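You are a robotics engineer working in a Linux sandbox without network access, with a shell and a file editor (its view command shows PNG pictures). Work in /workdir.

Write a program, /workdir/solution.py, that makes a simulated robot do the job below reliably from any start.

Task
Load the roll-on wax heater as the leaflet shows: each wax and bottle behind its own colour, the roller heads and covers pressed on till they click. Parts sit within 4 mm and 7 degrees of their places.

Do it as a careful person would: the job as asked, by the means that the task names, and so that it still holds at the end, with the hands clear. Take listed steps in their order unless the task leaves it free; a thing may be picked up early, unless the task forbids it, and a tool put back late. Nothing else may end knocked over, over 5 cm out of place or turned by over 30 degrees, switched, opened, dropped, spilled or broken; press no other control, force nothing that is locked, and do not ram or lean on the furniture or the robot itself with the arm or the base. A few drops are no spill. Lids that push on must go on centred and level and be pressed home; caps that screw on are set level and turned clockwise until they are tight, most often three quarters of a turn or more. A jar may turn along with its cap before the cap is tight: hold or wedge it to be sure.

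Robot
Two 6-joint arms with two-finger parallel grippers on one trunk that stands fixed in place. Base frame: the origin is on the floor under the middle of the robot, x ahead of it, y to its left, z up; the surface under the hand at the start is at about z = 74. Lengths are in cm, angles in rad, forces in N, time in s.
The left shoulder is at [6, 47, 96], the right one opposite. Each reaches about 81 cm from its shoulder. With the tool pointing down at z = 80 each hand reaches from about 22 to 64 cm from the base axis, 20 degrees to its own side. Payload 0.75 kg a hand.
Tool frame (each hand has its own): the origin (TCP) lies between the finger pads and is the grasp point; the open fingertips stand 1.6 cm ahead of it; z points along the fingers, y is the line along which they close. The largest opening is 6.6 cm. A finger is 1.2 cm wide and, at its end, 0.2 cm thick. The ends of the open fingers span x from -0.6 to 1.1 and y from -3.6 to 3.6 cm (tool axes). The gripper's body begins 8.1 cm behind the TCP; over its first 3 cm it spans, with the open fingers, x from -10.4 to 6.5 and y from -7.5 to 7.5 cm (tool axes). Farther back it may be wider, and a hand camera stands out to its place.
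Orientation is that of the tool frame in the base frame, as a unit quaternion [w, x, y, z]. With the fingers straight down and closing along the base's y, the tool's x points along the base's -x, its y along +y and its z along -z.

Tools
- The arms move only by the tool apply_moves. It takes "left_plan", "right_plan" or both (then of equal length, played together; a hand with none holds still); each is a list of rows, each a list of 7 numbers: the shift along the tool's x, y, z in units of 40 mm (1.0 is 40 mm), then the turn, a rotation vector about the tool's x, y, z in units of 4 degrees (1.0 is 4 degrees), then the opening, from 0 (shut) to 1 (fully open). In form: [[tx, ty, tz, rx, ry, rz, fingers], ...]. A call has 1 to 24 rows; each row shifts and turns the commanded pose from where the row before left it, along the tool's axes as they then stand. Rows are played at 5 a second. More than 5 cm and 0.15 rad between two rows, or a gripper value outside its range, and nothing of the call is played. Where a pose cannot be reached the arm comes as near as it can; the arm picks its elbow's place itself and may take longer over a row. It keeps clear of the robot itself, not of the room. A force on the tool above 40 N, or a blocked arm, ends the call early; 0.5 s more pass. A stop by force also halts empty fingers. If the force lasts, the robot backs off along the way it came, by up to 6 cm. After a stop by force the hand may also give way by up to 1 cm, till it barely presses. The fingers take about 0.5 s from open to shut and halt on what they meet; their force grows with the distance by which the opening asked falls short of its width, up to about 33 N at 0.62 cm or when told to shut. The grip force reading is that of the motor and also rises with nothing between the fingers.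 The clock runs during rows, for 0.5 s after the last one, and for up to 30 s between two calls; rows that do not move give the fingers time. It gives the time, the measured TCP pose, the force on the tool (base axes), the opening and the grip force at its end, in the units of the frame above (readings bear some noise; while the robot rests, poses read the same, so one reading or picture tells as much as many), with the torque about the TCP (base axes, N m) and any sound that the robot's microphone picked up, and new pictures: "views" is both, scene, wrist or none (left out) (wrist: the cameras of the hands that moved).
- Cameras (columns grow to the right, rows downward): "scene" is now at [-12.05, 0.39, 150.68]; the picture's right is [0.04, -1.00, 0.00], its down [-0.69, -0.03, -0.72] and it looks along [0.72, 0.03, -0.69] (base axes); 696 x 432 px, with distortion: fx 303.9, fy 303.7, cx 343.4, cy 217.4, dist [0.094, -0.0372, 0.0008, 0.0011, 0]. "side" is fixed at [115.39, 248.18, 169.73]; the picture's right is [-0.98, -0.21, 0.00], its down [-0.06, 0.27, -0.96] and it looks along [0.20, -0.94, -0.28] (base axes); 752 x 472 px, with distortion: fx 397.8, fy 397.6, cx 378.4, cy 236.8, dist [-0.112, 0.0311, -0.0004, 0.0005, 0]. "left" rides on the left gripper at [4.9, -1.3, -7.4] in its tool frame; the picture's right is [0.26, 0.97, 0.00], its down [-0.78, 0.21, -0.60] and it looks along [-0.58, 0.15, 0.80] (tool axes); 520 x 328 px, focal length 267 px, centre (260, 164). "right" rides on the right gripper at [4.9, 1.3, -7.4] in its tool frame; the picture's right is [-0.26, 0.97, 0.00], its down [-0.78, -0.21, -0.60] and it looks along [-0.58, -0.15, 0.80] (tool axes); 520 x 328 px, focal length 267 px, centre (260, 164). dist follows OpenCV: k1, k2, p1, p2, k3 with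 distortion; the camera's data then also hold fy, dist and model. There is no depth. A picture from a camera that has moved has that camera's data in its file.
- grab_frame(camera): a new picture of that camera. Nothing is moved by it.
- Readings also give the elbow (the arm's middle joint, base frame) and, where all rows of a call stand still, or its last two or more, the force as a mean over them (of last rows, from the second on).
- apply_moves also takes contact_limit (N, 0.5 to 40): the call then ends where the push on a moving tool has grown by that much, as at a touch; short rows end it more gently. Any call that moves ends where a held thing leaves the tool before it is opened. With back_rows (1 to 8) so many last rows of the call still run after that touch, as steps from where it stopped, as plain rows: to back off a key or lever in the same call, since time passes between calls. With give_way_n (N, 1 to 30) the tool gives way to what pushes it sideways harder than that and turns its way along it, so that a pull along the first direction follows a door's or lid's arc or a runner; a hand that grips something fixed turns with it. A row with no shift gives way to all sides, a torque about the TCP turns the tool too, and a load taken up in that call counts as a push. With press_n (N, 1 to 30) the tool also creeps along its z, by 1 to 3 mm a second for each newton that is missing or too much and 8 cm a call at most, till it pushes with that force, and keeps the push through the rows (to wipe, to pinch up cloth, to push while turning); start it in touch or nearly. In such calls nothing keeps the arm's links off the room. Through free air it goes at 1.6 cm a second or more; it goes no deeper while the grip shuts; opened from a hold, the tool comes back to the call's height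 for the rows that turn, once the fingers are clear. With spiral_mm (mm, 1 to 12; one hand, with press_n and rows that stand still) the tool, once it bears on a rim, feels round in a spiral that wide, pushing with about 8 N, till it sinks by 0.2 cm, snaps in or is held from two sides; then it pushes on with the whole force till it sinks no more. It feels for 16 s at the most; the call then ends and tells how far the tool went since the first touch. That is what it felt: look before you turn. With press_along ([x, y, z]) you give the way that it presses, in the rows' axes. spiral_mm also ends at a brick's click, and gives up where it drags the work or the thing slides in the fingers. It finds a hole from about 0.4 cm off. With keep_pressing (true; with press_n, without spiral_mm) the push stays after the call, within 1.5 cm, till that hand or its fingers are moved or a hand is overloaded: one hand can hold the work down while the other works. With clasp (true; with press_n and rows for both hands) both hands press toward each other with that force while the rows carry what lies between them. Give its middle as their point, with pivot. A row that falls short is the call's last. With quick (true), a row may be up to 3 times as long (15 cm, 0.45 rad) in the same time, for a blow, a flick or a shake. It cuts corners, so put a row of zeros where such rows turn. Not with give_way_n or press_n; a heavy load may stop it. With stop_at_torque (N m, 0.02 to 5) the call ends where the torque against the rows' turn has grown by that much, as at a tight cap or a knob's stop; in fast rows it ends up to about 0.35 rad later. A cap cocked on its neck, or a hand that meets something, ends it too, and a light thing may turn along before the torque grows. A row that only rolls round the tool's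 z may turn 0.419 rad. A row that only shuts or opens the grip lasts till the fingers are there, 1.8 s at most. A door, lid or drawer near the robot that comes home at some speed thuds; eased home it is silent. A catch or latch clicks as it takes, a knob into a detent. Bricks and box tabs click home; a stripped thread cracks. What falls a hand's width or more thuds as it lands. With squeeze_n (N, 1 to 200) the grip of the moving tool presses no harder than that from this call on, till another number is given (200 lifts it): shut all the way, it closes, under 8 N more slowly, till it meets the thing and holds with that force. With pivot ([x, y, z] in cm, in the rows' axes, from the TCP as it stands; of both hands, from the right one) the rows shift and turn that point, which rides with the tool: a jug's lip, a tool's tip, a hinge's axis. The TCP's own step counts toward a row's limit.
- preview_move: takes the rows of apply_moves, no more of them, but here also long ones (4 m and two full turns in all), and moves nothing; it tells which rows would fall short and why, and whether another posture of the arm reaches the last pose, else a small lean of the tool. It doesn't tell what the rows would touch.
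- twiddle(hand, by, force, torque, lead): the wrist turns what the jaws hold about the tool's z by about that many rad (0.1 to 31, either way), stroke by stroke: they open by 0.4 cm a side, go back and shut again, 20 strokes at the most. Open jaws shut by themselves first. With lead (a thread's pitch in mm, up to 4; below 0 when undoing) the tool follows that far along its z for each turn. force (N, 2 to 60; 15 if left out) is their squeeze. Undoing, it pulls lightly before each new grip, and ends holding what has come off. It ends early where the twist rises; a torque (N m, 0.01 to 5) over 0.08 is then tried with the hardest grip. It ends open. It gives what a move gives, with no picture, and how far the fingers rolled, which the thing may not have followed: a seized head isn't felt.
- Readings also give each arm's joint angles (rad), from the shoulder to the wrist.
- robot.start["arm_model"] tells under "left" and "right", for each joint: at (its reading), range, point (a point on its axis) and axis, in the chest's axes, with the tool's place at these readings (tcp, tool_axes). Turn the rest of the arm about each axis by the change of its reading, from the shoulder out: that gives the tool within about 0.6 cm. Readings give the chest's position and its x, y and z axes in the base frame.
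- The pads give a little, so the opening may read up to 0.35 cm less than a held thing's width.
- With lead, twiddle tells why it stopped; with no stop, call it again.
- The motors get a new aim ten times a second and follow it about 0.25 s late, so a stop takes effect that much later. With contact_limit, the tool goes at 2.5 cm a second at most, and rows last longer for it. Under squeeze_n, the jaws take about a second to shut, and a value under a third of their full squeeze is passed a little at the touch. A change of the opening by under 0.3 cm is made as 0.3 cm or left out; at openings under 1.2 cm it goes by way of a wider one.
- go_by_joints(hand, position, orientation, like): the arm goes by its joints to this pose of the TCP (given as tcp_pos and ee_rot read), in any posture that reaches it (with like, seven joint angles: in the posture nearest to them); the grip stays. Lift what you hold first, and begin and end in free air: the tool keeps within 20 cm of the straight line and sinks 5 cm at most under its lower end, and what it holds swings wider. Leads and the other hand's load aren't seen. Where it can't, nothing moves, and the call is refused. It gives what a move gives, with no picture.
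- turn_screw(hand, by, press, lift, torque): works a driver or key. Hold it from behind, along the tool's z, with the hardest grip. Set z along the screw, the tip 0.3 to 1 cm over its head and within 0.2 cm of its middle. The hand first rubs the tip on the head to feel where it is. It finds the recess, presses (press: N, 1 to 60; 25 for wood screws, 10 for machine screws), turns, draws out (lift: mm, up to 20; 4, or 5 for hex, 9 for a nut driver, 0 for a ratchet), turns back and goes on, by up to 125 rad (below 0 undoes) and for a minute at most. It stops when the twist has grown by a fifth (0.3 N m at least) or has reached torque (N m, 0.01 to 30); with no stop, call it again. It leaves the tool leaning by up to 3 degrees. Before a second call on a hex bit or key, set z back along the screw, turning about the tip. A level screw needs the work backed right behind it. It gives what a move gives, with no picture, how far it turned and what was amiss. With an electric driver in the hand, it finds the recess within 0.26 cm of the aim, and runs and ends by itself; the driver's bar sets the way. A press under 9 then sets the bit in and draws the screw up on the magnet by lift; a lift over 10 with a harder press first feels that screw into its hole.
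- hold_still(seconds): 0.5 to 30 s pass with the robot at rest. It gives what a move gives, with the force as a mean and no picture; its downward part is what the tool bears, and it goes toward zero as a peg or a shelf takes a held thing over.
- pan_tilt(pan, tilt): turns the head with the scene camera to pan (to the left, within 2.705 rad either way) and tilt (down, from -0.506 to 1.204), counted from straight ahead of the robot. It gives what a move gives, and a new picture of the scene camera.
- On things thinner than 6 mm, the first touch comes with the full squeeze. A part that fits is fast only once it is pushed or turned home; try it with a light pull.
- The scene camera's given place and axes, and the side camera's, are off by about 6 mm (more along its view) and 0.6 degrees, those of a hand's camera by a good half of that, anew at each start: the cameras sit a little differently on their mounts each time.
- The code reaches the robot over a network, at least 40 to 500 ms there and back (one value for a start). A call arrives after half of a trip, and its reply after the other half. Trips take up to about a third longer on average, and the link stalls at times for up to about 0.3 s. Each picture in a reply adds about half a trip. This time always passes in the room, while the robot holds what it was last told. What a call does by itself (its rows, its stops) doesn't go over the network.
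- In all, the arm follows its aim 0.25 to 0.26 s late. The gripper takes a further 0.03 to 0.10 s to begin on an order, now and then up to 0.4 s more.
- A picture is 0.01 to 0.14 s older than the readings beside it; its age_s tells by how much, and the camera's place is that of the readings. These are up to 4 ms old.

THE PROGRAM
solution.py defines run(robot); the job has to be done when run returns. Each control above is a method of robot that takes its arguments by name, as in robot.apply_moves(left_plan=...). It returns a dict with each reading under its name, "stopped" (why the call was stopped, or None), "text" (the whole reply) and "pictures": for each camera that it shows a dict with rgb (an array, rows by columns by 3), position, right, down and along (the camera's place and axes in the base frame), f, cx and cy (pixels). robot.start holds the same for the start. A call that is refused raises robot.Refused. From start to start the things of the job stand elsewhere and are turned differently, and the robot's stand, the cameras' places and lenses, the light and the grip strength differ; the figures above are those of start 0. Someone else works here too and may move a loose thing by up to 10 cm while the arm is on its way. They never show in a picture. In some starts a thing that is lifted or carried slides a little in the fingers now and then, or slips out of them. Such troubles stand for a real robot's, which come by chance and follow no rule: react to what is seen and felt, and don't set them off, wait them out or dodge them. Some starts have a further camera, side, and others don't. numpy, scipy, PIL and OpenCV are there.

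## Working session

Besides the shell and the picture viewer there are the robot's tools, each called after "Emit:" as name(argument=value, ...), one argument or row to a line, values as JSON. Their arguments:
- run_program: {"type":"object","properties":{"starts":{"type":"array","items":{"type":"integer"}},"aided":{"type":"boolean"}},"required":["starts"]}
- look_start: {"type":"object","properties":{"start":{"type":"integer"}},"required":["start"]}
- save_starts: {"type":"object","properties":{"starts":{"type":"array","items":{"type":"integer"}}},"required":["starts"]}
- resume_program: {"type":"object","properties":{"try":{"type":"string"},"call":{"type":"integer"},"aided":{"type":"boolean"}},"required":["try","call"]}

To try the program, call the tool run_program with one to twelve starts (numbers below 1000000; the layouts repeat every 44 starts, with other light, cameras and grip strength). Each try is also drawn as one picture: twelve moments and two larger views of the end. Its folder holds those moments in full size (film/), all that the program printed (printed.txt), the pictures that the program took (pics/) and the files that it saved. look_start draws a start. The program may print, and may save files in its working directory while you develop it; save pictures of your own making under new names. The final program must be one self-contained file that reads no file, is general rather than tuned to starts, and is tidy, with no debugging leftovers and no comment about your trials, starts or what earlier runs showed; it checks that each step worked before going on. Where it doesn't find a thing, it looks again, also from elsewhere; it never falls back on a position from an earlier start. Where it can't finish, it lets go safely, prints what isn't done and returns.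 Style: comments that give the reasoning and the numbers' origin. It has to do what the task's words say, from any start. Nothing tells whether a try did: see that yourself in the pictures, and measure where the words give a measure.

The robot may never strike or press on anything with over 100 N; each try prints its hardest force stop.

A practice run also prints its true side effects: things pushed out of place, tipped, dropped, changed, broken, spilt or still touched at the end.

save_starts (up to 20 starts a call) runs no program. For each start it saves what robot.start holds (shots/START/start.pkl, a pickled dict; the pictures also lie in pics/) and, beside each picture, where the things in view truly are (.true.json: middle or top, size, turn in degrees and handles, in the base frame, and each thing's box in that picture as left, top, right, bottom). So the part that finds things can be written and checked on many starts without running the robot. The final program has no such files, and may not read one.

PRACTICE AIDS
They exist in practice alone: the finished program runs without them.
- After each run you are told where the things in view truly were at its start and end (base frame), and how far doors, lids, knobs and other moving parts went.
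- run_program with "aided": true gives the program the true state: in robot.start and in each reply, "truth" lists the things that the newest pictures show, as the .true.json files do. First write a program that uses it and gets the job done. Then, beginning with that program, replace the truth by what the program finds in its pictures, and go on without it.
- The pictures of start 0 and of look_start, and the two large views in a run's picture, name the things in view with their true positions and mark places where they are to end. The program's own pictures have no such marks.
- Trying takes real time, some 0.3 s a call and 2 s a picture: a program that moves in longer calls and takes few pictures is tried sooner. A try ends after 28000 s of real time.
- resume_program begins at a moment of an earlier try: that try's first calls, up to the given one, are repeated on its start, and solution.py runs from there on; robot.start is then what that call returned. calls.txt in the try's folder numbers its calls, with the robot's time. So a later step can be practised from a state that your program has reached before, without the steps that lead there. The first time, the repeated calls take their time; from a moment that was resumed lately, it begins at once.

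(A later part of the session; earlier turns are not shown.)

```bash
cd /workdir; cat src/d_arm.py src/e_eye.py src/f_table.py
```

```text
# -------------------------------------------------------------------- arms
DOWN = np.diag([-1.0, 1.0, -1.0])
WIDEST = 6.6


class Trouble(Exception):
    """A step did not go as it should."""


class Contact(Trouble):
    """A move was ended by the force on the tool."""


class Arm:
    """One arm. Poses given to it are true ones; it allows for the errors of its readings.

    Joints, in rad: waist, upper arm from the vertical, bend of the elbow, forearm roll, wrist
    pitch, tool roll. The last three meet in one point, so the joints follow in closed form."""
    # The ranges of robot.start["arm_model"] with a margin. Below 25 degrees of bend the elbow is
    # too near its full stretch, and below 20 degrees of pitch the two rolls fall in line.
    LOWEST = np.radians([-120, -60, 25, -165, 20, -168])
    HIGHEST = np.radians([120, 78, 150, 165, 122, 168])
    # Friction holds each joint this far short of its command (rad, going down and going up),
    # and the motors give way by this stiffness (N cm per rad). Both are read off the readings.
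    LAG = np.array([[-2, -14, -7, -3, -3, -4], [2, 7, 6, 3, 4, 4]]) / 1000
    STIFFNESS = np.array([60, 240, 220, 25, 110, 10]) * 100.0
    # The longest step of a row (cm, rad): within the limits of apply_moves, and gentle to a load.
    STRIDE, SWING = 3.0, 0.12

    def __init__(self, robot, name):
        self.robot, self.name = robot, name
        self.side = 1 if name == "left" else -1
        model = robot.start["arm_model"][name]
        points = np.array(model["point"] + [model["tcp"]]) + robot.start["chest position"]
        self.shoulder = points[1]
        self.upper, self.fore, self.hand = np.linalg.norm(np.diff(points[[1, 3, 5, 7]], axis=0), axis=1)
        self.note(robot.start)
        self.command = self.aim = self.read
        self.fingers, self.clicked = 1.0, False
        self.lag, self.trim, self.trimmed = np.zeros(6), np.zeros(6), 0
        self.error = (np.zeros(3), np.eye(3))
        self.errors = [(self.joints(self.read), self.error)]

    def note(self, reply):
        w, x, y, z = reply[self.name + "_ee_rot"]
        self.read = Pose(reply[self.name + "_tcp_pos"], Rotation.from_quat([x, y, z, w]).as_matrix())
        self.width = reply[self.name + "_opening"]
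        self.force = np.array(reply[self.name + "_force"], float)

    def wrist(self, pose):
        return pose.p - self.hand * pose.R[:, 2]

    def joints(self, pose):
        way = self.wrist(pose) - self.shoulder
        span = np.linalg.norm(way)
        waist, slope = np.arctan2(way[1], way[0]), np.arccos(way[2] / span)
        upper, fore = (slope + s * np.arccos(min((a * a + span * span - b * b) / (2 * a * span), 1))
                       for s, a, b in ((-1, self.upper, self.fore), (1, self.fore, self.upper)))
        wrist = Rotation.from_euler("ZY", [waist, fore]).inv() * Rotation.from_matrix(pose.R)
        return np.r_[waist, upper, fore - upper, wrist.as_euler("ZYZ")]

    def forward(self, q):
        """The tool's pose at these joints, and how its twist follows from their changes."""
        upper, fore = Rotation.from_euler("ZY", [[q[0], q[1]], [q[0], q[1] + q[2]]]).as_matrix()
        R = fore @ Rotation.from_euler("ZYZ", q[3:]).as_matrix()
        elbow = self.shoulder + self.upper * upper[:, 2]
        wrist = elbow + self.fore * fore[:, 2]
        tool = Pose(wrist + self.hand * R[:, 2], R)
        axes = np.array([EZ, upper[:, 1], upper[:, 1], fore[:, 2], fore @ (-np.sin(q[3]), np.cos(q[3]), 0), R[:, 2]])
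        levers = tool.p - np.array([self.shoulder, self.shoulder, elbow, wrist, wrist, wrist])
        return tool, np.c_[axes, np.cross(axes, levers)].T

    def leeway(self, pose):
        """How many degrees are left at this true pose to the joint that is nearest to its limit."""
        q = self.joints(self.as_read(pose))
        return np.degrees(np.minimum(q - self.LOWEST, self.HIGHEST - q).min())

    def reaches(self, pose, spare=0.0):
        return self.leeway(pose) > spare

    def recalled(self, pose):
        """The readings' error (shift, turn in tool axes) as seen in the likest posture; newer wins."""
        q = self.joints(pose)
        ages = np.arange(len(self.errors))[::-1]
        gaps = [np.linalg.norm(q - known) for known, _ in self.errors] + 0.15 * ages / (ages + 5.0)
        return self.errors[np.argmin(gaps)][1]

    def learn(self, view):
        """Keeps the error of the readings that a fitted picture of this hand shows."""
        self.error = (view.frame.p - view.read.p, view.read.R.T @ view.frame.R)
        self.errors.append((self.joints(view.read), self.error))

    def as_true(self, pose):
        return Pose(pose.p + self.error[0], pose.R @ self.error[1])

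    def as_read(self, pose, error=None):
        shift, twist = error or self.error
        return Pose(pose.p - shift, pose.R @ twist.T)

    @property
    def pose(self):
        return self.as_true(self.read)

    def between(self, a, b, stride):
        """Poses from a to b. The wrist goes straight, which keeps it within reach; the tool turns
        as it would by even steps of the joints, which keeps those within their ranges."""
        qa, qb, wa, wb = self.joints(a), self.joints(b), self.wrist(a), self.wrist(b)
        turning = np.linalg.norm(b.twist_from(a)[:3]) > 0.5 or np.abs(qb - qa).max() > 2.5
        for count in range(1, 200):
            poses = [a]
            for s in np.arange(1, count + 1) / count:
                R = self.forward(qa + s * (qb - qa))[0].R if turning else a.moved(s * b.twist_from(a)).R
                poses.append(Pose(wa + s * (wb - wa) + self.hand * R[:, 2], R))
            steps = np.array([n.twist_from(m) for m, n in zip(poses, poses[1:])])
            if np.all(np.linalg.norm(steps.reshape(-1, 2, 3), axis=2) <= (self.SWING, stride)):
                return poses[1:]

    def play(self, commands, still=0, **options):
        """Commands these poses row by row and rests for `still` rows. Gives the last reply."""
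        path = [self.command, *commands]
        path += path[-1:] * still
        rows = [[*map(float, np.r_[step.p, np.degrees(rotvec(step.R))] / 4), float(self.fingers)]
                for step in (a.inverse() * b for a, b in itertools.pairwise(path))]
        self.command, views = path[-1], options.pop("views", "none")
        for first in range(0, len(rows), 24):
            reply = self.robot.apply_moves(**{self.name + "_plan": rows[first:first + 24]}, **options,
                                           views=views if first + 24 >= len(rows) else "none")
            self.note(reply)
            self.clicked |= any(word in str(reply.get("heard")) for word in ("snap", "click"))
            if reply["stopped"] or "out of reach" in reply["text"]:
                why = reply["stopped"] or "out of reach"
                # A call that ends early leaves the command where the tool is, or level with it on its way.
                self.command = self.aim = self.read
                row = re.search(r"row (\d+).*on the row's line", why)
                if row and commands:
                    last = min(first + int(row[1]), len(commands))
                    way = unit(path[last].p - path[last - 1].p)
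                    self.command = path[last].shifted(way * (way @ (self.read.p - path[last].p)))
                raise (Contact if "force" in why else Trouble)(f"the {self.name} arm: {why.split(';')[0]}")
        return reply

    def catch_up(self):
        """In free air the tool rests within 1.5 cm and 2.5 degrees of its aim. If it is farther off,
        a stop has left the command elsewhere than was thought."""
        miss = self.read.twist_from(self.aim)
        if np.linalg.norm(miss[:3]) > np.radians(2.5) or np.linalg.norm(miss[3:]) > 1.5:
            self.command, self.aim = self.command.moved(miss), self.read

    def lead(self, start, aim, push=(0, 0, 0)):
        """The command that brings the tool from `start` to `aim` against the joints' friction,
        and there pushes with the force `push` (N, base axes).

        A joint with less than one step of its encoder to go (1.5 mrad) keeps its present lead."""
        q = self.joints(aim)
        way = q - self.joints(start)
        self.lag = np.select([way < -0.0015, way > 0.0015], self.LAG, self.lag)
        give = self.forward(q)[1][3:].T @ push / self.STIFFNESS
        return self.forward(q + self.lag + give)[0].moved(self.trim)

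    def go(self, *poses, stride=STRIDE, push=(0, 0, 0), **options):
        """Moves through these true poses, to within a few millimetres."""
        aims = [self.as_read(pose) for pose in poses]
        if not all(self.reaches(pose, -4) for pose in poses):
            raise Trouble(f"a pose is beyond the {self.name} arm's reach")
        if np.linalg.norm(aims[-1].p - self.read.p) > 12:
            self.trim, self.trimmed = np.zeros(6), 0
        commands = [self.command]
        for aim in aims:
            start = ([self.aim] + self.between(self.aim, aim, stride))[-2]
            commands += self.between(commands[-1], self.lead(start, aim, push), stride)
            self.aim = aim
        return self.play(commands[1:], still=1, **options)

    def meets(self, *poses, **options):
        """Moves like `go`; gives whether a force ended the move."""
        try:
            self.go(*poses, **options)
        except Contact:
            return True
        return False

    def run_up(self, pose, heading):
        """Poses by which every joint comes to `pose` from the side that it leaves behind when the
        tool goes on along `heading`. So its friction and its play act alike each time."""
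        q = self.joints(pose)
        onward = np.r_[np.sign(self.joints(pose.shifted(heading)) - q)[:5], 1]
        back = self.forward(q - onward * (0.004, 0.016, 0.012, 0.005, 0.006, 0.025))[0]
        return back, back, pose

    def settle(self, pose, heading, times=1, **options):
        """Comes to a pose in free air so many times, and trims away the mean of the misses.

        Each call ends about 1 mm and 0.3 degrees off by chance, so a later miss counts for less."""
        for count in range(times):
            reply = self.go(*self.run_up(pose, heading), stride=1.0, **(options if count == times - 1 else {}))
            self.trim = self.trim + self.aim.twist_from(self.read) / (self.trimmed + 1.3)
            self.trimmed = min(self.trimmed + 1, 2)
        return reply

    def pulled_in(self, pose):
        """The pose, shifted level toward the shoulder as far as the arm's length asks."""
        for _ in range(40):
            if self.joints(self.as_read(pose))[2] > self.LOWEST[2] + 0.05:
                break
            pose = pose.shifted(0.5 * unit((self.shoulder - self.wrist(pose)) * (1, 1, 0)))
        return pose

    def grip(self, width, **options):
        """Sets the opening (cm) and waits for the fingers."""
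        self.fingers = np.clip(width / WIDEST, 0, 1)
        return self.play([], still=3, **options)


# ------------------------------------------------------------------- hands
class Hand(Arm):
    """An arm with its camera and with what it holds (`hold` is that part's pose in the tool)."""
    FOREARM = block_shape((7, 7, 33))

    def __init__(self, robot, name):
        super().__init__(robot, name)
        self.mount = self.held = self.hold = self.across = None

    @property
    def grips(self):
        """Whether the opening is the width `across` the part; the pads give by up to 0.35 cm."""
        return -0.5 < self.width - self.across < 0.25 and self.width < WIDEST - 0.1

    def calibrate(self, picture):
        """Finds how the camera really sits on the hand, from the outline of the open fingers."""
        view = View(picture, self.read, sigmas(0.4, 0.4, 0.35, 0.5))
        view.prior, view.mount, results = view.mount, Pose(), []
        fingers = Body(finger_outline(), Pose())
        # The camera is 9 cm from the fingers: 3 mm along its view shift each of them by 3 pixels.
        for depth in np.linspace(-1.2, 1.2, 9):
            view.frame = view.prior.shifted(depth * view.prior.R[:, 2])
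            lock(view, [fingers], reach=1.2, rolls=[0])
            fit([view], [fingers], blurs=(2, 1.3, 0.8))
            results.append((fingers.support, view.frame))
        self.mount_support, self.mount = max(results, key=lambda r: r[0])

    def view(self, reply=None):
        """The hand camera's picture in a reply, or a new one."""
        picture = (reply or self.robot.grab_frame(camera=self.name))["pictures"][self.name]
        # The readings are off by degrees, but they place the TCP to 2 or 3 mm.
        view = View(picture, self.read, sigmas(3, 3, 0.25, 0.25))
        view.mount, view.watching = self.mount, False
        view.frame, view.prior = self.pose, Pose(self.read.p, self.pose.R)
        covered = sum(view.patch(view.frame.carry([c for z in (1.7, -5) for c in finger_corners(self.width, side, z)]))
                      for side in (-1, 1))
        view.free = cv2.dilate(covered, np.ones((7, 7), np.uint8)) == 0
        return view

    def aimed(self, target, azimuth, elevation, distance, below=0):
        """The pose whose camera looks at the target toward this azimuth, from this far above.

        The target then lies `below` degrees from the picture's middle, away from the fingers."""
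        ray = turn(EZ, azimuth) @ turn(EY, elevation) @ EX
        # The camera's axis is tipped 36 degrees from the tool's z. It sits to one side: a nearly
        # level ray passes midway between the fingers if it is turned by 9 degrees.
        aside = 9 * self.side * (elevation < 50)
        R = turn(EZ, azimuth - aside) @ turn(EY, elevation - below - 54) @ DOWN
        return Pose(target - distance * ray - R @ self.mount.p, R)

    def bodies(self, pose=None, width=None):
        """The gripper, the forearm and what is held, as they stand now or would at this pose."""
        pose = pose or self.pose
        q = self.joints(pose)
        fore = Rotation.from_euler("ZY", [q[0], q[1] + q[2]]).as_matrix()
        bodies = [Body(gripper_shape(round(width or self.width, 1)), pose),
                  Body(self.FOREARM, Pose(self.wrist(pose) - self.fore * fore[:, 2], fore))]
        return bodies + ([Body(self.held.shape, pose * self.hold)] if self.held else [])


# ------------------------------------------------------------------ the table
class Kind:
    """A kind of part. Heights count from its foot.

    tips: how far down the fingertips come. They take it across its thickness, and stay above
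    what receives it.
    rest: how high it sits on what receives it. entry: how far above that it first meets it.
    over: how far above that it is clear of all that it has to pass on the way."""

    def __init__(self, name, shape, tips, rest, entry, over=0, clicks=False):
        self.name, self.shape, self.tips, self.rest = name, shape, tips, rest
        self.entry, self.over, self.clicks, self.thickness = entry, max(over, entry), clicks, shape.size[1]
        # The fingers thicken outward, so among neighbours they open by no more than 9 mm a side.
        self.opening = self.thickness + 1.8
        self.yaws = range(0, 360, 30 if shape.round else 180)

    @lru_cache(maxsize=None)
    def grip(self, yaw, tilt, tip=0):
        """The tool in the part's frame: tilted about the line of closing, tipped across it."""
        R = turn(EZ, yaw) @ turn(EX, tip) @ turn(EY, tilt) @ DOWN
        return Pose((0, 0, self.tips - fingertip(turn(EY, tilt) @ DOWN)[2]), R)


class Seat:
    """A place in or on a receiver: the dock, or the part in the seat `below`.

    It is filled only once that seat is, and the one that it shuts in (`after`)."""

    def __init__(self, name, kind, below=None, at=(0, 0), after=None):
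        self.name, self.kind, self.below, self.after = name, kind, below, after or below
        self.offset, self.part, self.done = Pose((*at, kind.rest)), None, False
        self.foot = self.offset.p + (below.foot if below else 0)
        # Of the work on it: the hand, its turn at the seat, and the other hand's poses for watching.
        self.hand = self.attitude = self.posts = None


def leaflet():
    """All seats in the leaflet's order. Within a step, the parts nearer in their tray come first."""
    piece = Kind("hand piece", piece_shape(), 5.0, PLATE, RIM - PLATE)
    head = Kind("roller head", head_shape(), 0.3, 9.8, 1.0, clicks=True)
    cover = Kind("cover", cover_shape(), 3.0, 7.8, 0.7, over=5.4, clicks=True)
    pieces = {wax: Seat(f"{wax} hand piece", piece, at=SOCKETS[wax]) for wax in WAXES}
    cartridges = {wax: Seat(f"{wax} cartridge", Kind("cartridge", cartridge_shape(wax), 8.4, FLOOR, 8.5 - FLOOR),
                            pieces[wax]) for wax in ("aloe", "honey", "rose")}
    heads = {wax: Seat(f"{wax} roller head", head, cartridges[wax]) for wax in WAXES[::-1]}
    covers = [Seat(f"{wax} cover", cover, pieces[wax], after=heads[wax]) for wax in WAXES[::-1]]
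    bottles = [Seat(f"{colour} bottle", Kind("bottle", bottle_shape(colour), 4.2, PLATE, RIM - PLATE), at=at)
               for colour, at in RINGS.items()]
    return [*pieces.values(), *cartridges.values(), *heads.values(), *covers, *bottles]


class Table:
    """What stands where, and the ways of the hands through it."""
    # The robot's own plinth, as measured in the pictures, and the height of the trays' rims.
    PLINTH = Body(block_shape((8, 130, 9.3)), Pose((13, 0, TABLE)))
    RIMS = TABLE + 1.2

    def __init__(self, robot):
        self.robot = robot
        self.hands = [Hand(robot, name) for name in ("left", "right")]
        for hand in self.hands:
            hand.calibrate(robot.start["pictures"][hand.name])
        self.seats, self.loose, self.dock, self.aisle = leaflet(), [], None, 0

    def other(self, hand):
        return self.hands[hand is self.hands[0]]

    @property
    def loaded(self):
        """The dock and the parts on it."""
        return ([self.dock] if self.dock else []) + [seat.part for seat in self.seats if seat.part]

    def things(self, *without):
        return [body for body in self.loaded + self.loose if body not in without]

    def place_of(self, seat):
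        return (seat.below.part if seat.below else self.dock).pose * seat.offset

    def room(self, hand, pose, others=None):
        """How far a hand at this pose is from all things and from the other hand, or from `others`."""
        own = hand.bodies(pose)
        others = self.other(hand).bodies() if others is None else others
        lowest = min(body.pose.carry(body.shape.hull)[:, 2].min() for body in own)
        return gap(own, [*self.things(), self.PLINTH, *others], min(lowest - self.RIMS, 5))

    def raised(self, hand, pose, room, way=EZ, others=()):
        """The pose, moved along `way` till the hand has this much room."""
        for height in np.arange(0, 22, 0.5):
            higher = hand.pulled_in(pose.shifted(height * way))
            if self.room(hand, higher, others) >= room:
                break
        return higher

    def travel(self, hand, goal, **options):
        """Brings a hand to a pose in free air, by the least detour that keeps 2.5 cm from everything.

        A detour goes up, or to the hand's own side, which is away from the other hand."""
        hand.catch_up()
        hand.error = hand.recalled(goal)
        start, goal = hand.as_true(hand.aim), hand.pulled_in(goal)
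        least = min(2.5, self.room(hand, start) - 0.2, self.room(hand, goal) - 0.2)
        routes = []
        for rise, aside in [(None, 0), *sorted(itertools.product((0, 3, 6, 10, 15), (0, 4, 9)), key=sum)]:
            route = [goal]
            if rise is not None:
                top = max(start.p[2], goal.p[2]) + rise
                route[:0] = [hand.pulled_in(pose.shifted((0, aside * hand.side, top - pose.p[2]))) for pose in (start, goal)]
            if not all(hand.reaches(pose, -3) for pose in route):
                continue
            spare = 0
            for pose in (pose for a, b in zip([start] + route, route) for pose in hand.between(a, b, 2.5)):
                # Only the first and last 4 cm may be as tight as the ends are.
                at_end = min(np.linalg.norm(pose.p - end.p) for end in (start, goal)) < 4
                spare = min(spare, self.room(hand, pose) - (least if at_end else 2.5))
                if spare < -1.2:
                    break
            routes.append((spare, route))
            if spare == 0:
                break
        spare, route = max(routes, key=lambda r: r[0], default=(-np.inf, None))
        if spare < -1.2:
            raise Trouble(f"the {hand.name} hand has no free way")
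        return hand.go(*route, **options)

    def park(self, hand):
        """Beside its own shoulder a hand is out of the other's way and of the head camera's view."""
        place = Pose((24, 52 * hand.side, 100), DOWN)
        if np.linalg.norm(hand.pose.p - place.p) > 3:
            self.travel(hand, place)
```

```bash
cd /workdir; cat src/i_load.py src/j_job.py
```

```text
class Loader(Taker):
    """Puts the parts in their seats. One hand works; the other watches it from the side."""

    def posts(self, watcher, target, obstacles):
        """Poses for the watching hand on either side of the row, 90 degrees apart as seen from the target."""
        posts, labels = [], self.dock.pose.carry([(0, -4.6, PLATE)])
        for side in (1, -1):
            options = []
            for off, elevation, distance, below in itertools.product(
                    (45, 35, 55, 25), (14, 20, 28, 36, 46), (24, 28, 32), (16, 8, 22)):
                # The dock sets the picture right, so it is to lie in the half that the fingers leave free.
                over = np.degrees((target[2] - TABLE - RIM - 1) / distance) * np.cos(np.radians(elevation))
                pose = watcher.aimed(target, -watcher.side * (90 + side * off), elevation, distance, below - over)
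                if watcher.reaches(pose, 6) and in_sight(pose.carry(watcher.mount.p), labels, None, [self.PLINTH]).all():
                    options.append((abs(off - 45) + abs(elevation - 26) + 3 * distance + 1.5 * abs(below - 16), pose))
            for _, pose in sorted(options, key=lambda o: o[0]):
                if self.room(watcher, pose, obstacles) > 2.8:
                    posts.append(pose)
                    break
        if not posts:
            raise Trouble("there is no place to watch from")
        return sorted(posts, key=lambda pose: np.linalg.norm(pose.p - watcher.pose.p))

    def take_post(self, seat):
        watcher = self.other(seat.hand)
        watcher.fingers = 1
        if np.linalg.norm(watcher.pose.p - seat.posts[0].p) > 3:
            self.travel(watcher, seat.posts[0])
        return watcher

    def watch(self, watcher, reply=None):
        """The watching hand's picture, set right by the dock and its load."""
        view = watcher.view(reply)
        if lock(view, self.loaded, [*self.other(watcher).bodies(), *self.loose, self.PLINTH], reach=3.0) < 0.38:
            raise Trouble("the dock is not where it was")
        watcher.learn(view)
        view.watching = True
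        return view

    def look(self, seat, both=True):
        """A picture of the seat from the post that the watcher stands at, or one from each post."""
        watcher = self.take_post(seat)
        views = [self.watch(watcher)]
        if both and len(seat.posts) > 1:
            seat.posts.reverse()
            # The straight way would cut in toward the working hand, so the watcher swings round.
            target = self.place_of(seat).p + (seat.kind.entry + 1) * EZ
            middle = watcher.aimed(target, -90 * watcher.side, 42, 29, 16)
            self.travel(watcher, self.raised(watcher, middle, 3, unit(middle.p - target), seat.hand.bodies()))
            views.append(self.watch(watcher, self.travel(watcher, seat.posts[0], views="wrist")))
        return views

    def measure(self, views, part, screens):
        """Fits a part at the dock, and what is already on it, to pictures that show it."""
        screens = [*screens, *self.loose, self.PLINTH]
        others = [body for body in self.loaded if body is not part]
        guesses = [part.pose]
        for view in views:
            trial = copy.copy(view)
            trial.prior = view.frame
            lock(trial, [Body(part.shape, guesses[-1])], [*others, *screens], reach=1.5, rolls=(0, -3, 3))
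            guesses.append(view.frame * trial.frame.inverse() * guesses[-1])
        if part.shape.clear:
            # Its edges are faint beside those that show through it.
            guesses += [part.pose.shifted(0.35 * s * e) for s in (-1, 1) for e in (EX, EY, EZ)]
        results = []
        for part.pose in guesses:
            trials = [copy.copy(view) for view in views]
            for trial in trials:
                if trial.watching:
                    trial.prior, trial.spread = trial.frame, sigmas(0.05, 0.05, 0.02, 0.02)
            fit(trials, [part], [*others, *screens], (3.5, 2.5, 1.6, 1.0))
            surprise = part.pose.twist_from(part.prior) / part.spread
            results.append((merit(part) - 0.15 * surprise @ surprise, part.pose, [t.frame for t in trials]))
        _, part.pose, frames = max(results, key=lambda r: r[0])
        for view, frame in zip(views, frames):
            view.frame = frame
        fit(views, [part, *others], screens, (2, 1.3, 1.0, 0.8))
        return part.support

    def sight(self, seat, both=True):
        """Measures the held part, and so how it truly sits under the hand. Gives whether that is
        as it was thought to be, to the 2.5 mm and 2 degrees that the seats' chamfers take up.

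        One picture tells little along its line of sight; there the last measurement holds."""
        hand, part = seat.hand, seat.hand.held
        views, own = self.look(seat, both or part.shape.clear), []
        self.check_grip(hand)
        part.pose = part.prior = hand.pose * hand.hold
        part.spread = sigmas(3, 3, 0.6, 0.5) if len(views) > 1 else sigmas(0.7, 0.7, 0.08, 0.08)
        if part.shape.clear:
            # The hand's own camera sees the dock through it, and its edges from near by.
            own = [hand.view()]
            if Trace(own[0], self.dock, self.loaded).weight.sum() > 40:
                lock(own[0], self.loaded, [*self.loose, self.PLINTH], reach=1.5)
                part.pose = own[0].frame * hand.hold
        if self.measure(views + own, part, hand.bodies()[:2]) < 0.4:
            raise Trouble("the held part is not to be seen")
        for view in own:
            hand.learn(view)
        surprise = part.pose.twist_from(part.prior)
        if part.shape.clear and np.linalg.norm(surprise[:3]) < np.radians(4):
            # Faint edges give its middle well, but its turn only to 1.5 degrees: that is averaged.
            middle, part.pose = part.middle, part.prior.moved(surprise / 2)
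            part.pose = part.pose.shifted(middle - part.middle)
            surprise = part.pose.twist_from(part.prior)
        hand.hold = hand.pose.inverse() * part.pose
        return np.linalg.norm(surprise[3:]) < 0.25 and np.linalg.norm(surprise[:3]) < np.radians(2)

    def press(self, hand, tool, clicks, limit):
        """Pushes down toward a pose of the tool till the part is home, or the force reads `limit`.

        Some 6 N of that reading are the joints' own friction, and the arm gives 1 cm to 10 N."""
        height, push = hand.pose.p[2] - tool.p[2], 0
        for _ in range(25):
            aim, left = 0, limit + 3 - hand.force[2]
            if height > 0.9:
                aim, push = max(height - np.clip(left / 10, 0.4, 1.5), 0), max(hand.force[2] - 6, 0)
            else:
                push += min(left, 5)
            if hand.meets(tool.shifted(aim * EZ), push=-push * EZ, stride=0.5):
                return
            before, height = height, hand.pose.p[2] - tool.p[2]
            home = hand.clicked if clicks else height < 0.3 and before - height < 0.1
            # Going deeper than the seat allows, the fingers are sliding on the part or past it.
            if home or height < -0.5 or hand.force[2] > limit and before - height < 0.2:
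                break
        hand.go(tool.shifted(height * EZ), push=-2 * EZ)

    def put(self, hand, seat):
        """Brings the held part into its seat and lets go of it."""
        kind, part = seat.kind, hand.held
        setting = self.setting(hand, seat, hand.hold, spare=2)
        if setting is None:
            raise Trouble(f"the {kind.name} cannot be brought to its seat in this grip")
        way_round = self.place_of(seat).inverse() * setting[1]

        def tool(height=0):
            return (self.place_of(seat) * way_round).shifted(height * EZ) * hand.hold.inverse()

        def line_up(height, both, rounds=3):
            for _ in range(rounds):
                hand.settle(tool(height), -EZ, 1 if hand.trimmed else 2)
                if self.sight(seat, both):
                    break
                both = True
            return hand.run_up(tool(height), -EZ)

        def on_rim():
            return not hand.clicked and hand.pose.p[2] - tool().p[2] > kind.entry - 0.32

        first = self.raised(hand, tool(kind.over + 1), 2.0)
        seat.hand, seat.attitude, hand.clicked = hand, tool().R, False
        seat.posts = self.posts(self.other(hand), setting[1].p + (kind.entry + 1) * EZ,
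                                hand.bodies(tool(), WIDEST) + hand.bodies(first))
        self.take_post(seat)
        self.travel(hand, first)
        self.sight(seat)
        hand.go(hand.pulled_in(tool(part.pose.p[2] - setting[1].p[2])), stride=1.5)
        hand.go(tool(kind.over + 1.2), stride=1.5, contact_limit=12)
        if kind.over > kind.entry and all(
                hand.meets(*line_up(kind.over + 0.7, True, rounds), tool(kind.entry + 1), stride=1.0, contact_limit=12)
                for rounds in (1, 2, 3)):
            # Both ends of a clear cover look alike. One that never passes the roller is shut below.
            hand.hold = hand.hold * Pose(kind.shape.size[2] * EZ, turn(EX, 180))
            raise Trouble(f"the {kind.name} is upside down")
        for attempt in range(5):
            # A part that meets a rim instead of the opening stays behind by the 7 mm of this try.
            hand.go(*line_up(kind.entry + 0.5, attempt > 0), tool(kind.entry - 0.7), stride=0.5)
            if on_rim():
                hand.go(tool(kind.entry - 0.7), push=-4 * EZ)
            if on_rim():
                self.feel_round(hand, self.place_of(seat))
            if not on_rim():
                break
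            hand.go(tool(kind.entry + 0.5), stride=0.5)
        else:
            raise Trouble(f"the {kind.name} does not go in")
        self.press(hand, tool(), kind.clicks, 28)
        # If it has slid in the fingers, it is higher than they tell, never lower than its seat.
        part.pose = hand.pose * hand.hold
        part.pose = part.pose.shifted(max(setting[1].p[2] - part.pose.p[2], 0) * EZ)
        hand.grip(kind.opening)
        hand.held, seat.part = None, part

    @staticmethod
    def feel_round(hand, place):
        """Lets the robot's spiral search take a part from the rim into the opening at `place`."""
        # The search always ends as a stop; how far the part sank is judged afterwards.
        with suppress(Trouble):
            hand.play([], still=2, press_n=9, spiral_mm=4, press_along=list(map(float, -hand.pose.R[2])))
        part = hand.pose * hand.hold
        hand.hold = hand.pose.inverse() * part.shifted((place.p - part.p) * (1, 1, 0))

    def secure(self, seat):
        """Checks that a part sits as it should, and presses it home if it only stands proud.

        One that is askew or gone counts as loose again."""
        hand, kind, part = seat.hand, seat.kind, seat.part
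        for attempt in range(4):
            hand.go(self.raised(hand, hand.pose, 2.5), stride=1.5)
            part.prior, part.spread = part.pose, sigmas(1.5, 2, 0.3, 0.4)
            seen = self.measure(self.look(seat), part, hand.bodies()) > 0.4
            place = self.place_of(seat)
            miss = part.pose.p - place.p
            askew = max(part.pose.lean, 0 if kind.shape.round else abs(wrap(part.pose.yaw - place.yaw, 180)))
            # Three quarters of the task's 4 mm and 7 degrees leave room for the error of measuring.
            in_line = seen and np.linalg.norm(miss[:2]) < 0.3 and askew < 5.2
            if hand.clicked if kind.clicks else in_line and miss[2] < 0.25:
                pose = part.pose if in_line else place
                part.pose = part.prior = standing(*pose.p[:2], place.p[2], pose.yaw)
                part.spread, seat.done = sigmas(0.2, 0.7, 0.04, 0.03), True
                return
            if attempt == 3 or not seen or np.linalg.norm(miss[:2]) > 0.4 or askew > 9:
                break
            self.poke(seat, miss[2])
            part.pose = part.pose.shifted(-miss[2] * EZ)
        seat.part, part.astray = None, not seen
        self.loose.append(part)
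        raise Trouble(f"the {kind.name} does not sit as it should")

    def poke(self, seat, height):
        """Presses on the top of a part that stands `height` above its seat.

        Fingertips 6 mm apart stand firmly on a flat top, and astride the crest of a roller."""
        hand, kind = seat.hand, seat.kind
        top = self.place_of(seat).p + kind.shape.size[2] * EZ
        corner = fingertip(seat.attitude) @ seat.attitude
        tool = Pose(top - seat.attitude @ (corner * (1, 0, 1)), seat.attitude)
        hand.fingers = 0.6 / WIDEST
        self.travel(hand, self.raised(hand, tool.shifted(height * EZ), 2.5))
        hand.settle(tool.shifted((height + 0.8) * EZ), -EZ)
        self.press(hand, tool, kind.clicks, 33)
        hand.go(tool.shifted((height + 1.5) * EZ))
        hand.fingers = 1


class Job(Loader):
    """Works through the leaflet, and begins a step afresh when it goes wrong."""

    def withdraw(self, hand, seat):
        """Gets a hand clear, straight up, and takes note if it has lost its part."""
        part = hand.held
        if part and not hand.grips:
            hand.held, part.pose = None, hand.pose * hand.hold
            if seat and np.linalg.norm((part.pose.p - self.place_of(seat).p)[:2]) < 1 and seat.hand is hand:
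                seat.part, part.pose = part, Pose(self.place_of(seat).p, part.pose.R)
            else:
                part.pose, part.astray = standing(*part.pose.p[:2], TABLE, part.pose.yaw), True
                self.loose.append(part)
        if not hand.held and hand.fingers < 1:
            hand.grip(min(hand.width + 1.8, WIDEST))
        if self.room(hand, hand.pose, ()) < 2.5:
            hand.go(self.raised(hand, hand.pose, 3), stride=1.5)

    def regroup(self, seat, attempt):
        """Clears the hands. Where trouble lasts, finds the dock anew and gives up the present grip."""
        for hand in self.hands:
            self.withdraw(hand, seat)
        if attempt > 1:
            self.find_dock()
            if any(seat.part for seat in self.seats) or any(hand.held for hand in self.hands):
                self.locate_dock()
            else:
                self.slide_dock()
        for hand in self.hands:
            if hand.held and (attempt % 2 or (hand.pose * hand.hold).lean > 45):
                self.set_down(hand)

    def fill(self, seat):
        """Gets a seat filled in seven tries at the most, and leaves both hands empty."""
        for attempt in range(7):
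            with self.reported(seat.name):
                if attempt:
                    self.regroup(seat, attempt)
                if not seat.part:
                    hand = next((hand for hand in self.hands if hand.held), None) or self.take(seat)
                    if hand is None:
                        return print(f"{seat.name}: no such part is in sight and within reach")
                    self.put(hand, seat)
                return self.secure(seat)
        self.let_go(seat)

    def let_go(self, seat=None):
        for hand in self.hands:
            with self.reported(f"letting go with the {hand.name} hand"):
                self.withdraw(hand, seat)
                if hand.held:
                    self.set_down(hand)

    def prepare(self):
        """Finds everything, and brings the dock within reach. Gives whether that worked."""
        for _ in range(3):
            with self.reported("dock"):
                self.let_go()
                self.find_dock()
                if not self.loose:
                    self.survey()
                self.slide_dock()
                return True
        return False

    @contextmanager
    def reported(self, step):
        """Ends a step that goes wrong, and says why."""
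        try:
            yield
        except (Trouble, self.robot.Refused) as trouble:
            print(f"{step}: {trouble}")


def run(robot):
    job = Job(robot)
    if job.prepare():
        # A part that was hemmed in may be free once the others are gone, hence a second round.
        for seat in 2 * job.seats:
            if not seat.done and (seat.after is None or seat.after.done):
                job.fill(seat)
    job.let_go()
    for hand in job.hands:
        with job.reported(f"clearing the {hand.name} hand"):
            job.park(hand)
    left = [seat.name for seat in job.seats if not seat.done]
    print("Not done: " + ", ".join(left) + "." if left else "The wax heater is loaded.")
```

```bash
cd /workdir; cat src/g_survey.py src/h_dock.py
```

```text
class Surveyor(Table):
    """Finds the dock and the loose parts."""
    STANDING = sigmas(0.2, 10, 2, 0.1)

    def find_dock(self):
        """The head camera shows the whole table, and the dock is large enough for it."""
        for hand in self.hands:
            self.park(hand)
        shape = dock_shape([(seat.kind.shape, seat.foot) for seat in self.seats if seat.part])
        for pan, tilt in ((0, 0.9), (0.2, 1.05), (-0.2, 0.75)):
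            picture = self.robot.pan_tilt(pan=pan, tilt=tilt)["pictures"]["scene"]
            view = View(picture, Pose(picture["position"]), sigmas(0.6, 0.6, 0.6, 0.6))
            tries = [seek(view, shape, [standing(x, y, TABLE, yaw) for yaw in range(0, 360, 6)], 15)
                     for x in (32, 52) for y in (-8, 12)]
            dock = max(tries, key=lambda body: body.edges + 0.3 * body.colours)
            if dock.support > 0.5 and dock.edges > 0.2:
                return self.move_load(standing(*dock.pose.p[:2], TABLE, dock.pose.yaw))
        raise Trouble("the dock is not to be seen")

    def move_load(self, pose):
        """Takes note that the dock, with all that is on it, now stands at this pose."""
        self.dock = self.dock or Body(dock_shape(), pose)
        change = pose * self.dock.pose.inverse()
        for body in self.loaded:
            body.pose = body.prior = change * body.pose

    def missing(self):
        """For each shape, how many loose parts the open seats still ask for."""
        wanted = Counter(seat.kind.shape for seat in self.seats if not seat.part)
        return wanted - Counter(body.shape for body in self.loose)

    def survey(self):
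        """Finds the loose parts.

        From the head, parts in a row hide each other, so the hands look down on them: at places
        13 cm apart, which is the width of the view between the fingers. If that leaves parts
        missing or faint, they look again from between these places, and at the table's near half."""
        found = []
        for x, first, azimuth in ((55, 5, 0), (58, 11, 12), (40, 2, -12), (30, 22, 0)):
            for hand in self.hands:
                for y in range(first, 56, 13):
                    target = np.array([x, y * hand.side + 2, TRAY + 4])
                    pose = hand.pulled_in(hand.aimed(target, azimuth * hand.side, 66, 32))
                    found += self.look_down(hand, self.raised(hand, pose, 3))
                self.park(hand)
            self.loose = []
            for body in sorted(found, key=lambda b: -b.score):
                if self.missing()[body.shape] and not any(clash(body, other) for other in self.things()):
                    self.loose.append(body)
            if not self.missing() and min(body.score for body in self.loose) > 0.58:
                break
        # The dock stands in an aisle between the two trays.
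        ys = np.array([body.pose.p[1] for body in self.loose]) - self.dock.pose.p[1]
        self.aisle = self.dock.pose.p[1] + (ys[ys > 0].min(initial=32) + ys[ys < 0].max(initial=-32)) / 2

    def look_down(self, hand, pose):
        """The loose parts in a picture from this pose, placed by what it shows of the hand's errors."""
        view = hand.view(self.travel(hand, pose, views="wrist"))
        anchors = []
        if Trace(view, self.dock, self.loaded).weight.sum() > 100:
            if lock(view, self.loaded, reach=4) > 0.55:
                anchors = [Body(self.dock.shape, self.dock.pose, sigmas(0.1, 0.7, 0.8, 0.05))]
            else:
                view.frame = view.prior
        shapes = {seat.kind.shape: None for seat in self.seats if not seat.part}
        middle = view.ground(view.centre, TRAY)[0]
        for _ in range(2):
            before = view.frame
            found = detect(view, shapes, middle, 30, self.loaded)
            for body in found:
                body.spread = self.STANDING
            # That the parts stand upright on one level shows how the hand truly leans.
            fit([view], found + anchors, blurs=(3, 2, 1.3, 1))
            if np.linalg.norm(view.frame.twist_from(before)[:3]) < np.radians(1.5):
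                break
        if anchors or len(found) >= 3:
            hand.learn(view)
        return found

    def confirm(self, hand, reply, part):
        """Brings a loose part and its neighbours up to date, or marks those astray that have gone."""
        view = hand.view(reply)
        group = [body for body in self.loose if body is part or np.linalg.norm(body.pose.p - part.pose.p) < 16
                 and Trace(view, body, self.things()).weight.sum() > 12]
        seen = refind(view, group, self.things(*group), self.STANDING)
        found = seen[group.index(part)].real
        for old, new in zip(group, seen):
            # A neighbour may be half hidden, so it takes more to call it gone.
            old.astray = not new.real and (old is part or new.shown > 30 and new.score < 0.3)
            if found and new.real:
                old.pose = old.prior = new.pose
        if any(body.astray for body in group):
            raise Trouble("a part is no longer where it was")
        hand.learn(view)

    def find_strays(self, wanted):
        """Looks for each part that has gone astray, and for one of the wanted shape if none is known."""
        for stray in [body for body in self.loose if body.astray]:
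            self.search(stray)
        if not any(body.shape is wanted for body in self.loose):
            self.search(Body(wanted, Pose((45, self.aisle, TABLE))))

    def search(self, stray):
        """Looks over the table for a part in any attitude, beginning where it was last.

        A second sweep looks between the places of the first, and from the side."""
        if stray in self.loose:
            self.loose.remove(stray)
        last, looks, tried = stray.middle[:2], [], []
        for xs, first, azimuth in (((25, 40, 55, 66), -52, 0), ((32, 47, 60), -45, 25)):
            places = sorted(itertools.product(xs, range(first, 53, 13)), key=lambda p: np.linalg.norm(p - last))
            looks += [(x, y, azimuth) for x, y in [last, *places]]
        for x, y, azimuth in looks:
            hand = self.hands[int(y < 0)]
            self.park(self.other(hand))
            hand.fingers = 1
            pose = hand.aimed(np.array([x, y, TRAY + 2]), -azimuth * hand.side, 70, 31, 5)
            pose = self.raised(hand, hand.pulled_in(pose), 3)
            if not hand.reaches(pose):
                continue
            view = self.righted(hand, self.travel(hand, pose, views="wrist"))
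            for guess in detect(view, [stray.shape], view.ground(view.centre, TABLE + 0.2)[0], 26, self.things(), True):
                if all(np.linalg.norm((*guess.middle, azimuth) - place) > 2.5 for place in tried):
                    tried.append(np.r_[guess.middle, azimuth])
                    part = self.inspect(hand, guess, stray)
                    if part:
                        return self.loose.append(part)

    def righted(self, hand, reply):
        """A picture of this hand, set right by the known things if it shows enough of them."""
        view = hand.view(reply)
        known = [body for body in self.things() if not body.astray and Trace(view, body, self.things()).weight.sum() > 15]
        if len(known) > 1 or self.dock in known:
            if lock(view, known, self.things(*known), reach=3.5) > 0.55:
                hand.learn(view)
                view.prior, view.spread = view.frame, sigmas(1, 1, 0.25, 0.25)
            else:
                view.frame = view.prior
        return view

    def inspect(self, hand, guess, stray):
        """The part that two close pictures from different sides show at this guess, or None."""
        views, target, guess.astray = [], guess.middle, True
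        facing = np.degrees(np.arctan2(*(target - hand.shoulder)[1::-1]))
        self.loose.append(guess)
        try:
            for side in (1, -1):
                for off, elevation in itertools.product((45, 30, 15, 0), (55, 45, 35)):
                    pose = hand.aimed(target, facing + side * off, elevation, 17 + guess.shape.size[2] / 2, 8)
                    pose = self.raised(hand, pose, 2.5, unit(pose.carry(hand.mount.p) - target))
                    if hand.reaches(pose, 2) and np.linalg.norm(pose.carry(hand.mount.p) - target) < 27:
                        views.append(self.righted(hand, self.travel(hand, pose, views="wrist")))
                        break
        finally:
            self.loose.remove(guess)
        part = views and examine(views, guess.shape, np.r_[target[:2], TABLE + 0.2], self.things())
        if not part or not part.real or any(clash(part, other) for other in self.things()):
            return None
        if part.shape.clear and part.pose.R[:, 2] @ stray.pose.R[:, 2] < 0:
            # A cover looks the same from both ends, so what was last known of it decides.
            part.pose = part.pose * Pose(part.shape.size[2] * EZ, turn(EX, 180))
        return part


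class Docker(Surveyor):
    """Brings the dock to where both arms reach all of it from above, its labels toward the robot."""
    HOME = standing(28, 0, TABLE, -90)

    def dock_way(self, straight):
        """Poses 2 cm or 8 degrees apart: `straight` cm toward the robot, on to the middle between
        the trays' near ends, where there is room to turn, round, and home."""
        here = self.dock.pose
        x, y = here.p[:2]
        stops = [(x, y, here.yaw)]
        yaw = here.yaw + wrap(self.HOME.yaw - here.yaw)
        if x > 32:
            stops += [(max(x - straight, min(41, x)), y, here.yaw), (min(41, x), self.aisle, here.yaw),
                      (min(41, x), self.aisle, yaw), (28, self.aisle, yaw)]
        stops = np.array(stops + [(*self.HOME.p[:2], yaw)])
        way = [here]
        for a, b in zip(stops, stops[1:]):
            count = int(np.linalg.norm((b - a) / (2, 2, 8)) + 0.9)
            way += [standing(*stop[:2], TABLE, stop[2]) for stop in np.linspace(a, b, count + 1)[1:]]
        return way

    def dock_plan(self, hands):
        """The hand and the grip on a socket that leave the least of the way: (hand, grip, poses).

        Turning the dock by an outer socket would pry the fingers open, so those only tow it."""
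        options = []
        for straight, hand, wax, yaw, tilt, tip in itertools.product(
                (0, 9), hands, WAXES, (0, 180), (0, -12, 12, -24, 24, -35, 35), (0, -8, 8)):
            grip = Pose((*SOCKETS[wax], RIM + 0.2 + 0.006 * abs(tilt)),
                        turn(EZ, yaw) @ turn(EX, tip) @ turn(EY, tilt) @ DOWN)
            # Tilted far toward its long side, the gripper would come down on the dock.
            if grip.R[2, 0] > 0.45 or not hand.reaches(self.dock.pose * grip, 5):
                continue
            way, poses = self.dock_way(straight), []
            for pose in way:
                tool = pose * grip
                if not hand.reaches(tool, 5) or gap(hand.bodies(tool), [*self.loose, self.PLINTH], 1.5) < 1.5 \
                        or poses and np.abs(hand.joints(tool) - hand.joints(poses[-1] * grip)).max() > 0.6 \
                        or wax != "rose" and (len(poses) > 6 or abs(wrap(pose.yaw - way[0].yaw)) > 1):
                    break
                poses.append(pose)
            if len(poses) > min(2, len(way) - 1):
                cost = len(way) - len(poses) + 0.05 * abs(tilt) + 0.4 * abs(tip) + 0.3 * straight + 2 * (wax != "rose")
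                options.append((cost, hand, grip, poses))
        if not options:
            raise Trouble("the dock is out of reach")
        return min(options, key=lambda o: o[0])[1:]

    def sight_dock(self, hand, reply):
        """Whether this hand's picture shows the dock where it is thought to be; refines both."""
        view = hand.view(reply)
        if lock(view, self.loaded, self.loose, reach=3.5) < 0.5:
            return False
        seen = Body(self.dock.shape, self.dock.pose, sigmas(0.05, 1.0, 1.2, 0.03))
        fit([view], [seen], self.things(self.dock), (1.6, 1, 0.8))
        self.move_load(seen.pose)
        hand.learn(view)
        return True

    def locate_dock(self):
        """The head camera places the dock to a centimetre; a hand above it does so to 3 mm."""
        for hand in (hand for hand in self.hands if not hand.held):
            self.park(self.other(hand))
            hand.fingers = 1
            above = self.dock.pose * Pose((-11 * hand.side, 0, RIM + 4), turn(EZ, 90 - 90 * hand.side) @ DOWN)
            if self.sight_dock(hand, self.travel(hand, self.raised(hand, above, 3), views="wrist")):
                return
        raise Trouble("the hands do not see the dock")

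    def slide_dock(self):
        """The dock is heavier than a hand's payload, so it is slid, with a part of its weight lifted."""
        for _ in range(8):
            miss = self.HOME.twist_from(self.dock.pose)
            if np.linalg.norm(miss[3:5]) < 2 and abs(miss[2]) < np.radians(6):
                return self.locate_dock()
            hand, grip, _ = self.dock_plan(self.hands)
            self.park(self.other(hand))
            above = self.raised(hand, (self.dock.pose * grip).shifted(10 * EZ), 3)
            try:
                if self.sight_dock(hand, self.travel(hand, above, views="wrist")):
                    self.drag_dock(hand)
            except Trouble as trouble:
                print(trouble)
            self.find_dock()
        raise Trouble("the dock could not be brought within reach")

    def drag_dock(self, hand):
        _, grip, way = self.dock_plan([hand])
        way = [way[0].inverse() * pose for pose in way]
        above = self.raised(hand, (self.dock.pose * grip).shifted(4.5 * EZ), 2.0)
        if not self.sight_dock(hand, self.travel(hand, above, views="wrist")):
            return
        # The socket is 4.92 cm across: the open fingers clear it by 8 mm a side.
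        way = [self.dock.pose * pose for pose in way]
        hand.settle(hand.pulled_in((way[0] * grip).shifted(2.5 * EZ)), -EZ)
        try:
            hand.go(way[0] * grip, stride=1.0)
            hand.grip(0, squeeze_n=200)
            if abs(hand.width - 4.9) > 0.45:
                raise Trouble("the fingers missed the dock's socket")
            # The closing fingers have squared the hand. A command 1.8 cm higher lifts some 10 N.
            grip = Pose(grip.p, (way[0].inverse() * hand.pose).R)
            way = way[:1] + list(itertools.takewhile(lambda pose: hand.reaches(pose * grip, -2), way[1:]))
            lift = 1.0 if grip.p[0] else 1.8
            hand.go(*[(pose * grip).shifted(lift * EZ) for pose in way], stride=1.5)
            hand.go(way[-1] * grip, stride=0.6)
        finally:
            hand.grip(WIDEST)
            left = hand.pose * grip.inverse()
            self.move_load(standing(*left.p[:2], TABLE, left.yaw))
            hand.go(hand.pulled_in(hand.pose.shifted(7 * EZ)))
```

```bash
cd /workdir; cat tmp/w.sh; tmp/w.sh 026_start10 | cut -c1-220 | head -150
```

```text
#!/bin/bash
# events only
grep -v " miss \| v[123] \|confirm True\|seize plan \|dock \[\|survey\|no longer\|it sank" runs/$1/debug.txt | cut -c1-${W:-165} | awk '{k=$0; gsub(/[-0-9.]+/,"",k); if(k==p && k ~ /SEAT/){next}; p=k; print}'
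  #20 TROUBLE the left arm: stopped in row 3 (left hand): the held thing left the tool 
!!! the left arm: stopped in row 3 (left hand): the held thing left the tool
#48 SEAT honey hand piece t 165.6 cpu 54
#74 SEAT rose hand piece t 229.2 cpu 59
#102 SEAT aloe hand piece t 294.4 cpu 66
  #104 confirm False [('[66.61 42.10 78.73]', True)]
  #106-108 inspect [66.63 42.10 78.48] lean 1 sc 0.76 -> [66.65 42.04 78.79] lean 0 sup 0.78 true [66.6, 42.0, 78.7] tilt 0 yaw -87.0
DROP aloe hand piece [44.42 13.17 87.41] thud
!!! aloe hand piece: injected drop
  #122-124 inspect [56.90 20.04 76.12] lean 90 sc 0.64 -> [57.73 20.06 76.15] lean 91 sup 0.75 true [58.2, 20.8, 75.9] tilt 90 yaw -84.0
!!! aloe hand piece: no such part is in sight and within reach
#124 SEAT honey cartridge t 379.4 cpu 95
  #125 confirm False [('[61.20 -34.22 79.71]', True)]
  #128-130 inspect [62.51 -34.72 79.54] lean 0 sc 0.82 -> [62.43 -34.70 79.64] lean 0 sup 0.81 true [63.0, -34.0, 79.7] tilt 0 yaw -85.0
  #131 confirm False [('[62.43 -34.70 79.64]', True)]
  #136-138 inspect [62.50 -34.70 79.56] lean 1 sc 0.65 -> [62.43 -34.73 79.67] lean 0 sup 0.80 true [63.0, -34.0, 79.7] tilt 0 yaw -85.0
  #139 confirm False [('[62.43 -34.73 79.67]', True)]
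  #144-146 inspect [62.60 -34.68 79.54] lean 0 sc 0.71 -> [62.43 -34.72 79.64] lean 0 sup 0.80 true [63.0, -34.0, 79.7] tilt 0 yaw -85.0
  #147 confirm False [('[62.43 -34.72 79.64]', True)]
  #152-154 inspect [62.61 -34.79 79.55] lean 1 sc 0.72 -> [62.44 -34.73 79.66] lean 0 sup 0.79 true [63.0, -34.0, 79.7] tilt 0 yaw -85.0
  #155 confirm False [('[62.44 -34.73 79.66]', True)]
  #160-162 inspect [62.57 -34.76 79.55] lean 1 sc 0.70 -> [62.44 -34.74 79.66] lean 0 sup 0.79 true [63.0, -34.0, 79.7] tilt 0 yaw -85.0
  #163 confirm False [('[62.44 -34.74 79.66]', True)]
  #168-170 inspect [62.59 -34.85 79.55] lean 1 sc 0.73 -> [62.43 -34.73 79.67] lean 0 sup 0.80 true [63.0, -34.0, 79.7] tilt 0 yaw -85.0
  #171 confirm False [('[62.43 -34.73 79.67]', True)]
#171 SEAT rose cartridge t 639.7 cpu 206
  #172-174 inspect [62.47 -34.73 79.53] lean 1 sc 0.80 -> [62.44 -34.73 79.65] lean 0 sup 0.79 true [63.0, -34.0, 79.7] tilt 0 yaw -85.0
DROP rose cartridge [54.02 -21.17 86.68] thud
!!! rose cartridge: injected drop
  #191-193 inspect [58.37 -36.72 76.68] lean 90 sc 0.52 -> [58.97 -35.65 77.23] lean 87 sup 0.81 true [59.0, -35.1, 77.1] tilt 88 yaw -89.0
  #193 seize plan_move right [58.97 -35.65 77.23] lean 87 tool tilt 48 w 2.4/4.2 true [59.0, -35.1, 77.1] tilt 88 yaw -89.0
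  #205 set down [42.00 -9.30 79.30] lean 0
  #206-208 inspect [41.59 -8.05 79.47] lean 1 sc 0.85 -> [41.66 -8.16 79.41] lean 0 sup 0.83 true [42.0, -7.6, 79.3] tilt 0 yaw -1.0
#239 SEAT rose roller head t 827.5 cpu 246
#263 SEAT rose cover t 882.0 cpu 252
#302 SEAT blue bottle t 980.3 cpu 266
!!! blue bottle: the bottle does not sit as it should
#385 SEAT purple bottle t 1169.9 cpu 286
#410 SEAT aloe hand piece t 1233.3 cpu 294
!!! aloe hand piece: no such part is in sight and within reach
#410 SEAT honey cartridge t 1233.3 cpu 294
#442 SEAT honey roller head t 1298.7 cpu 301
DROP honey roller head [47.51 -13.07 81.57] None
!!! honey roller head: injected drop
  #456-458 inspect [46.98 -11.67 75.59] lean 0 sc 0.60 -> [47.43 -12.11 75.49] lean 1 sup 0.80 true [47.2, -11.5, 75.4] tilt 0 yaw 132.0
#486 SEAT honey cover t 1418.8 cpu 321
DROP honey cover [40.35 19.51 83.77] None
!!! honey cover: injected drop
  #499-501 inspect [46.49 23.36 77.41] lean 90 sc 0.65 -> [46.50 23.86 78.10] lean 23 sup 0.81 true [46.7, 24.0, 78.0] tilt 23 yaw -90.0
```

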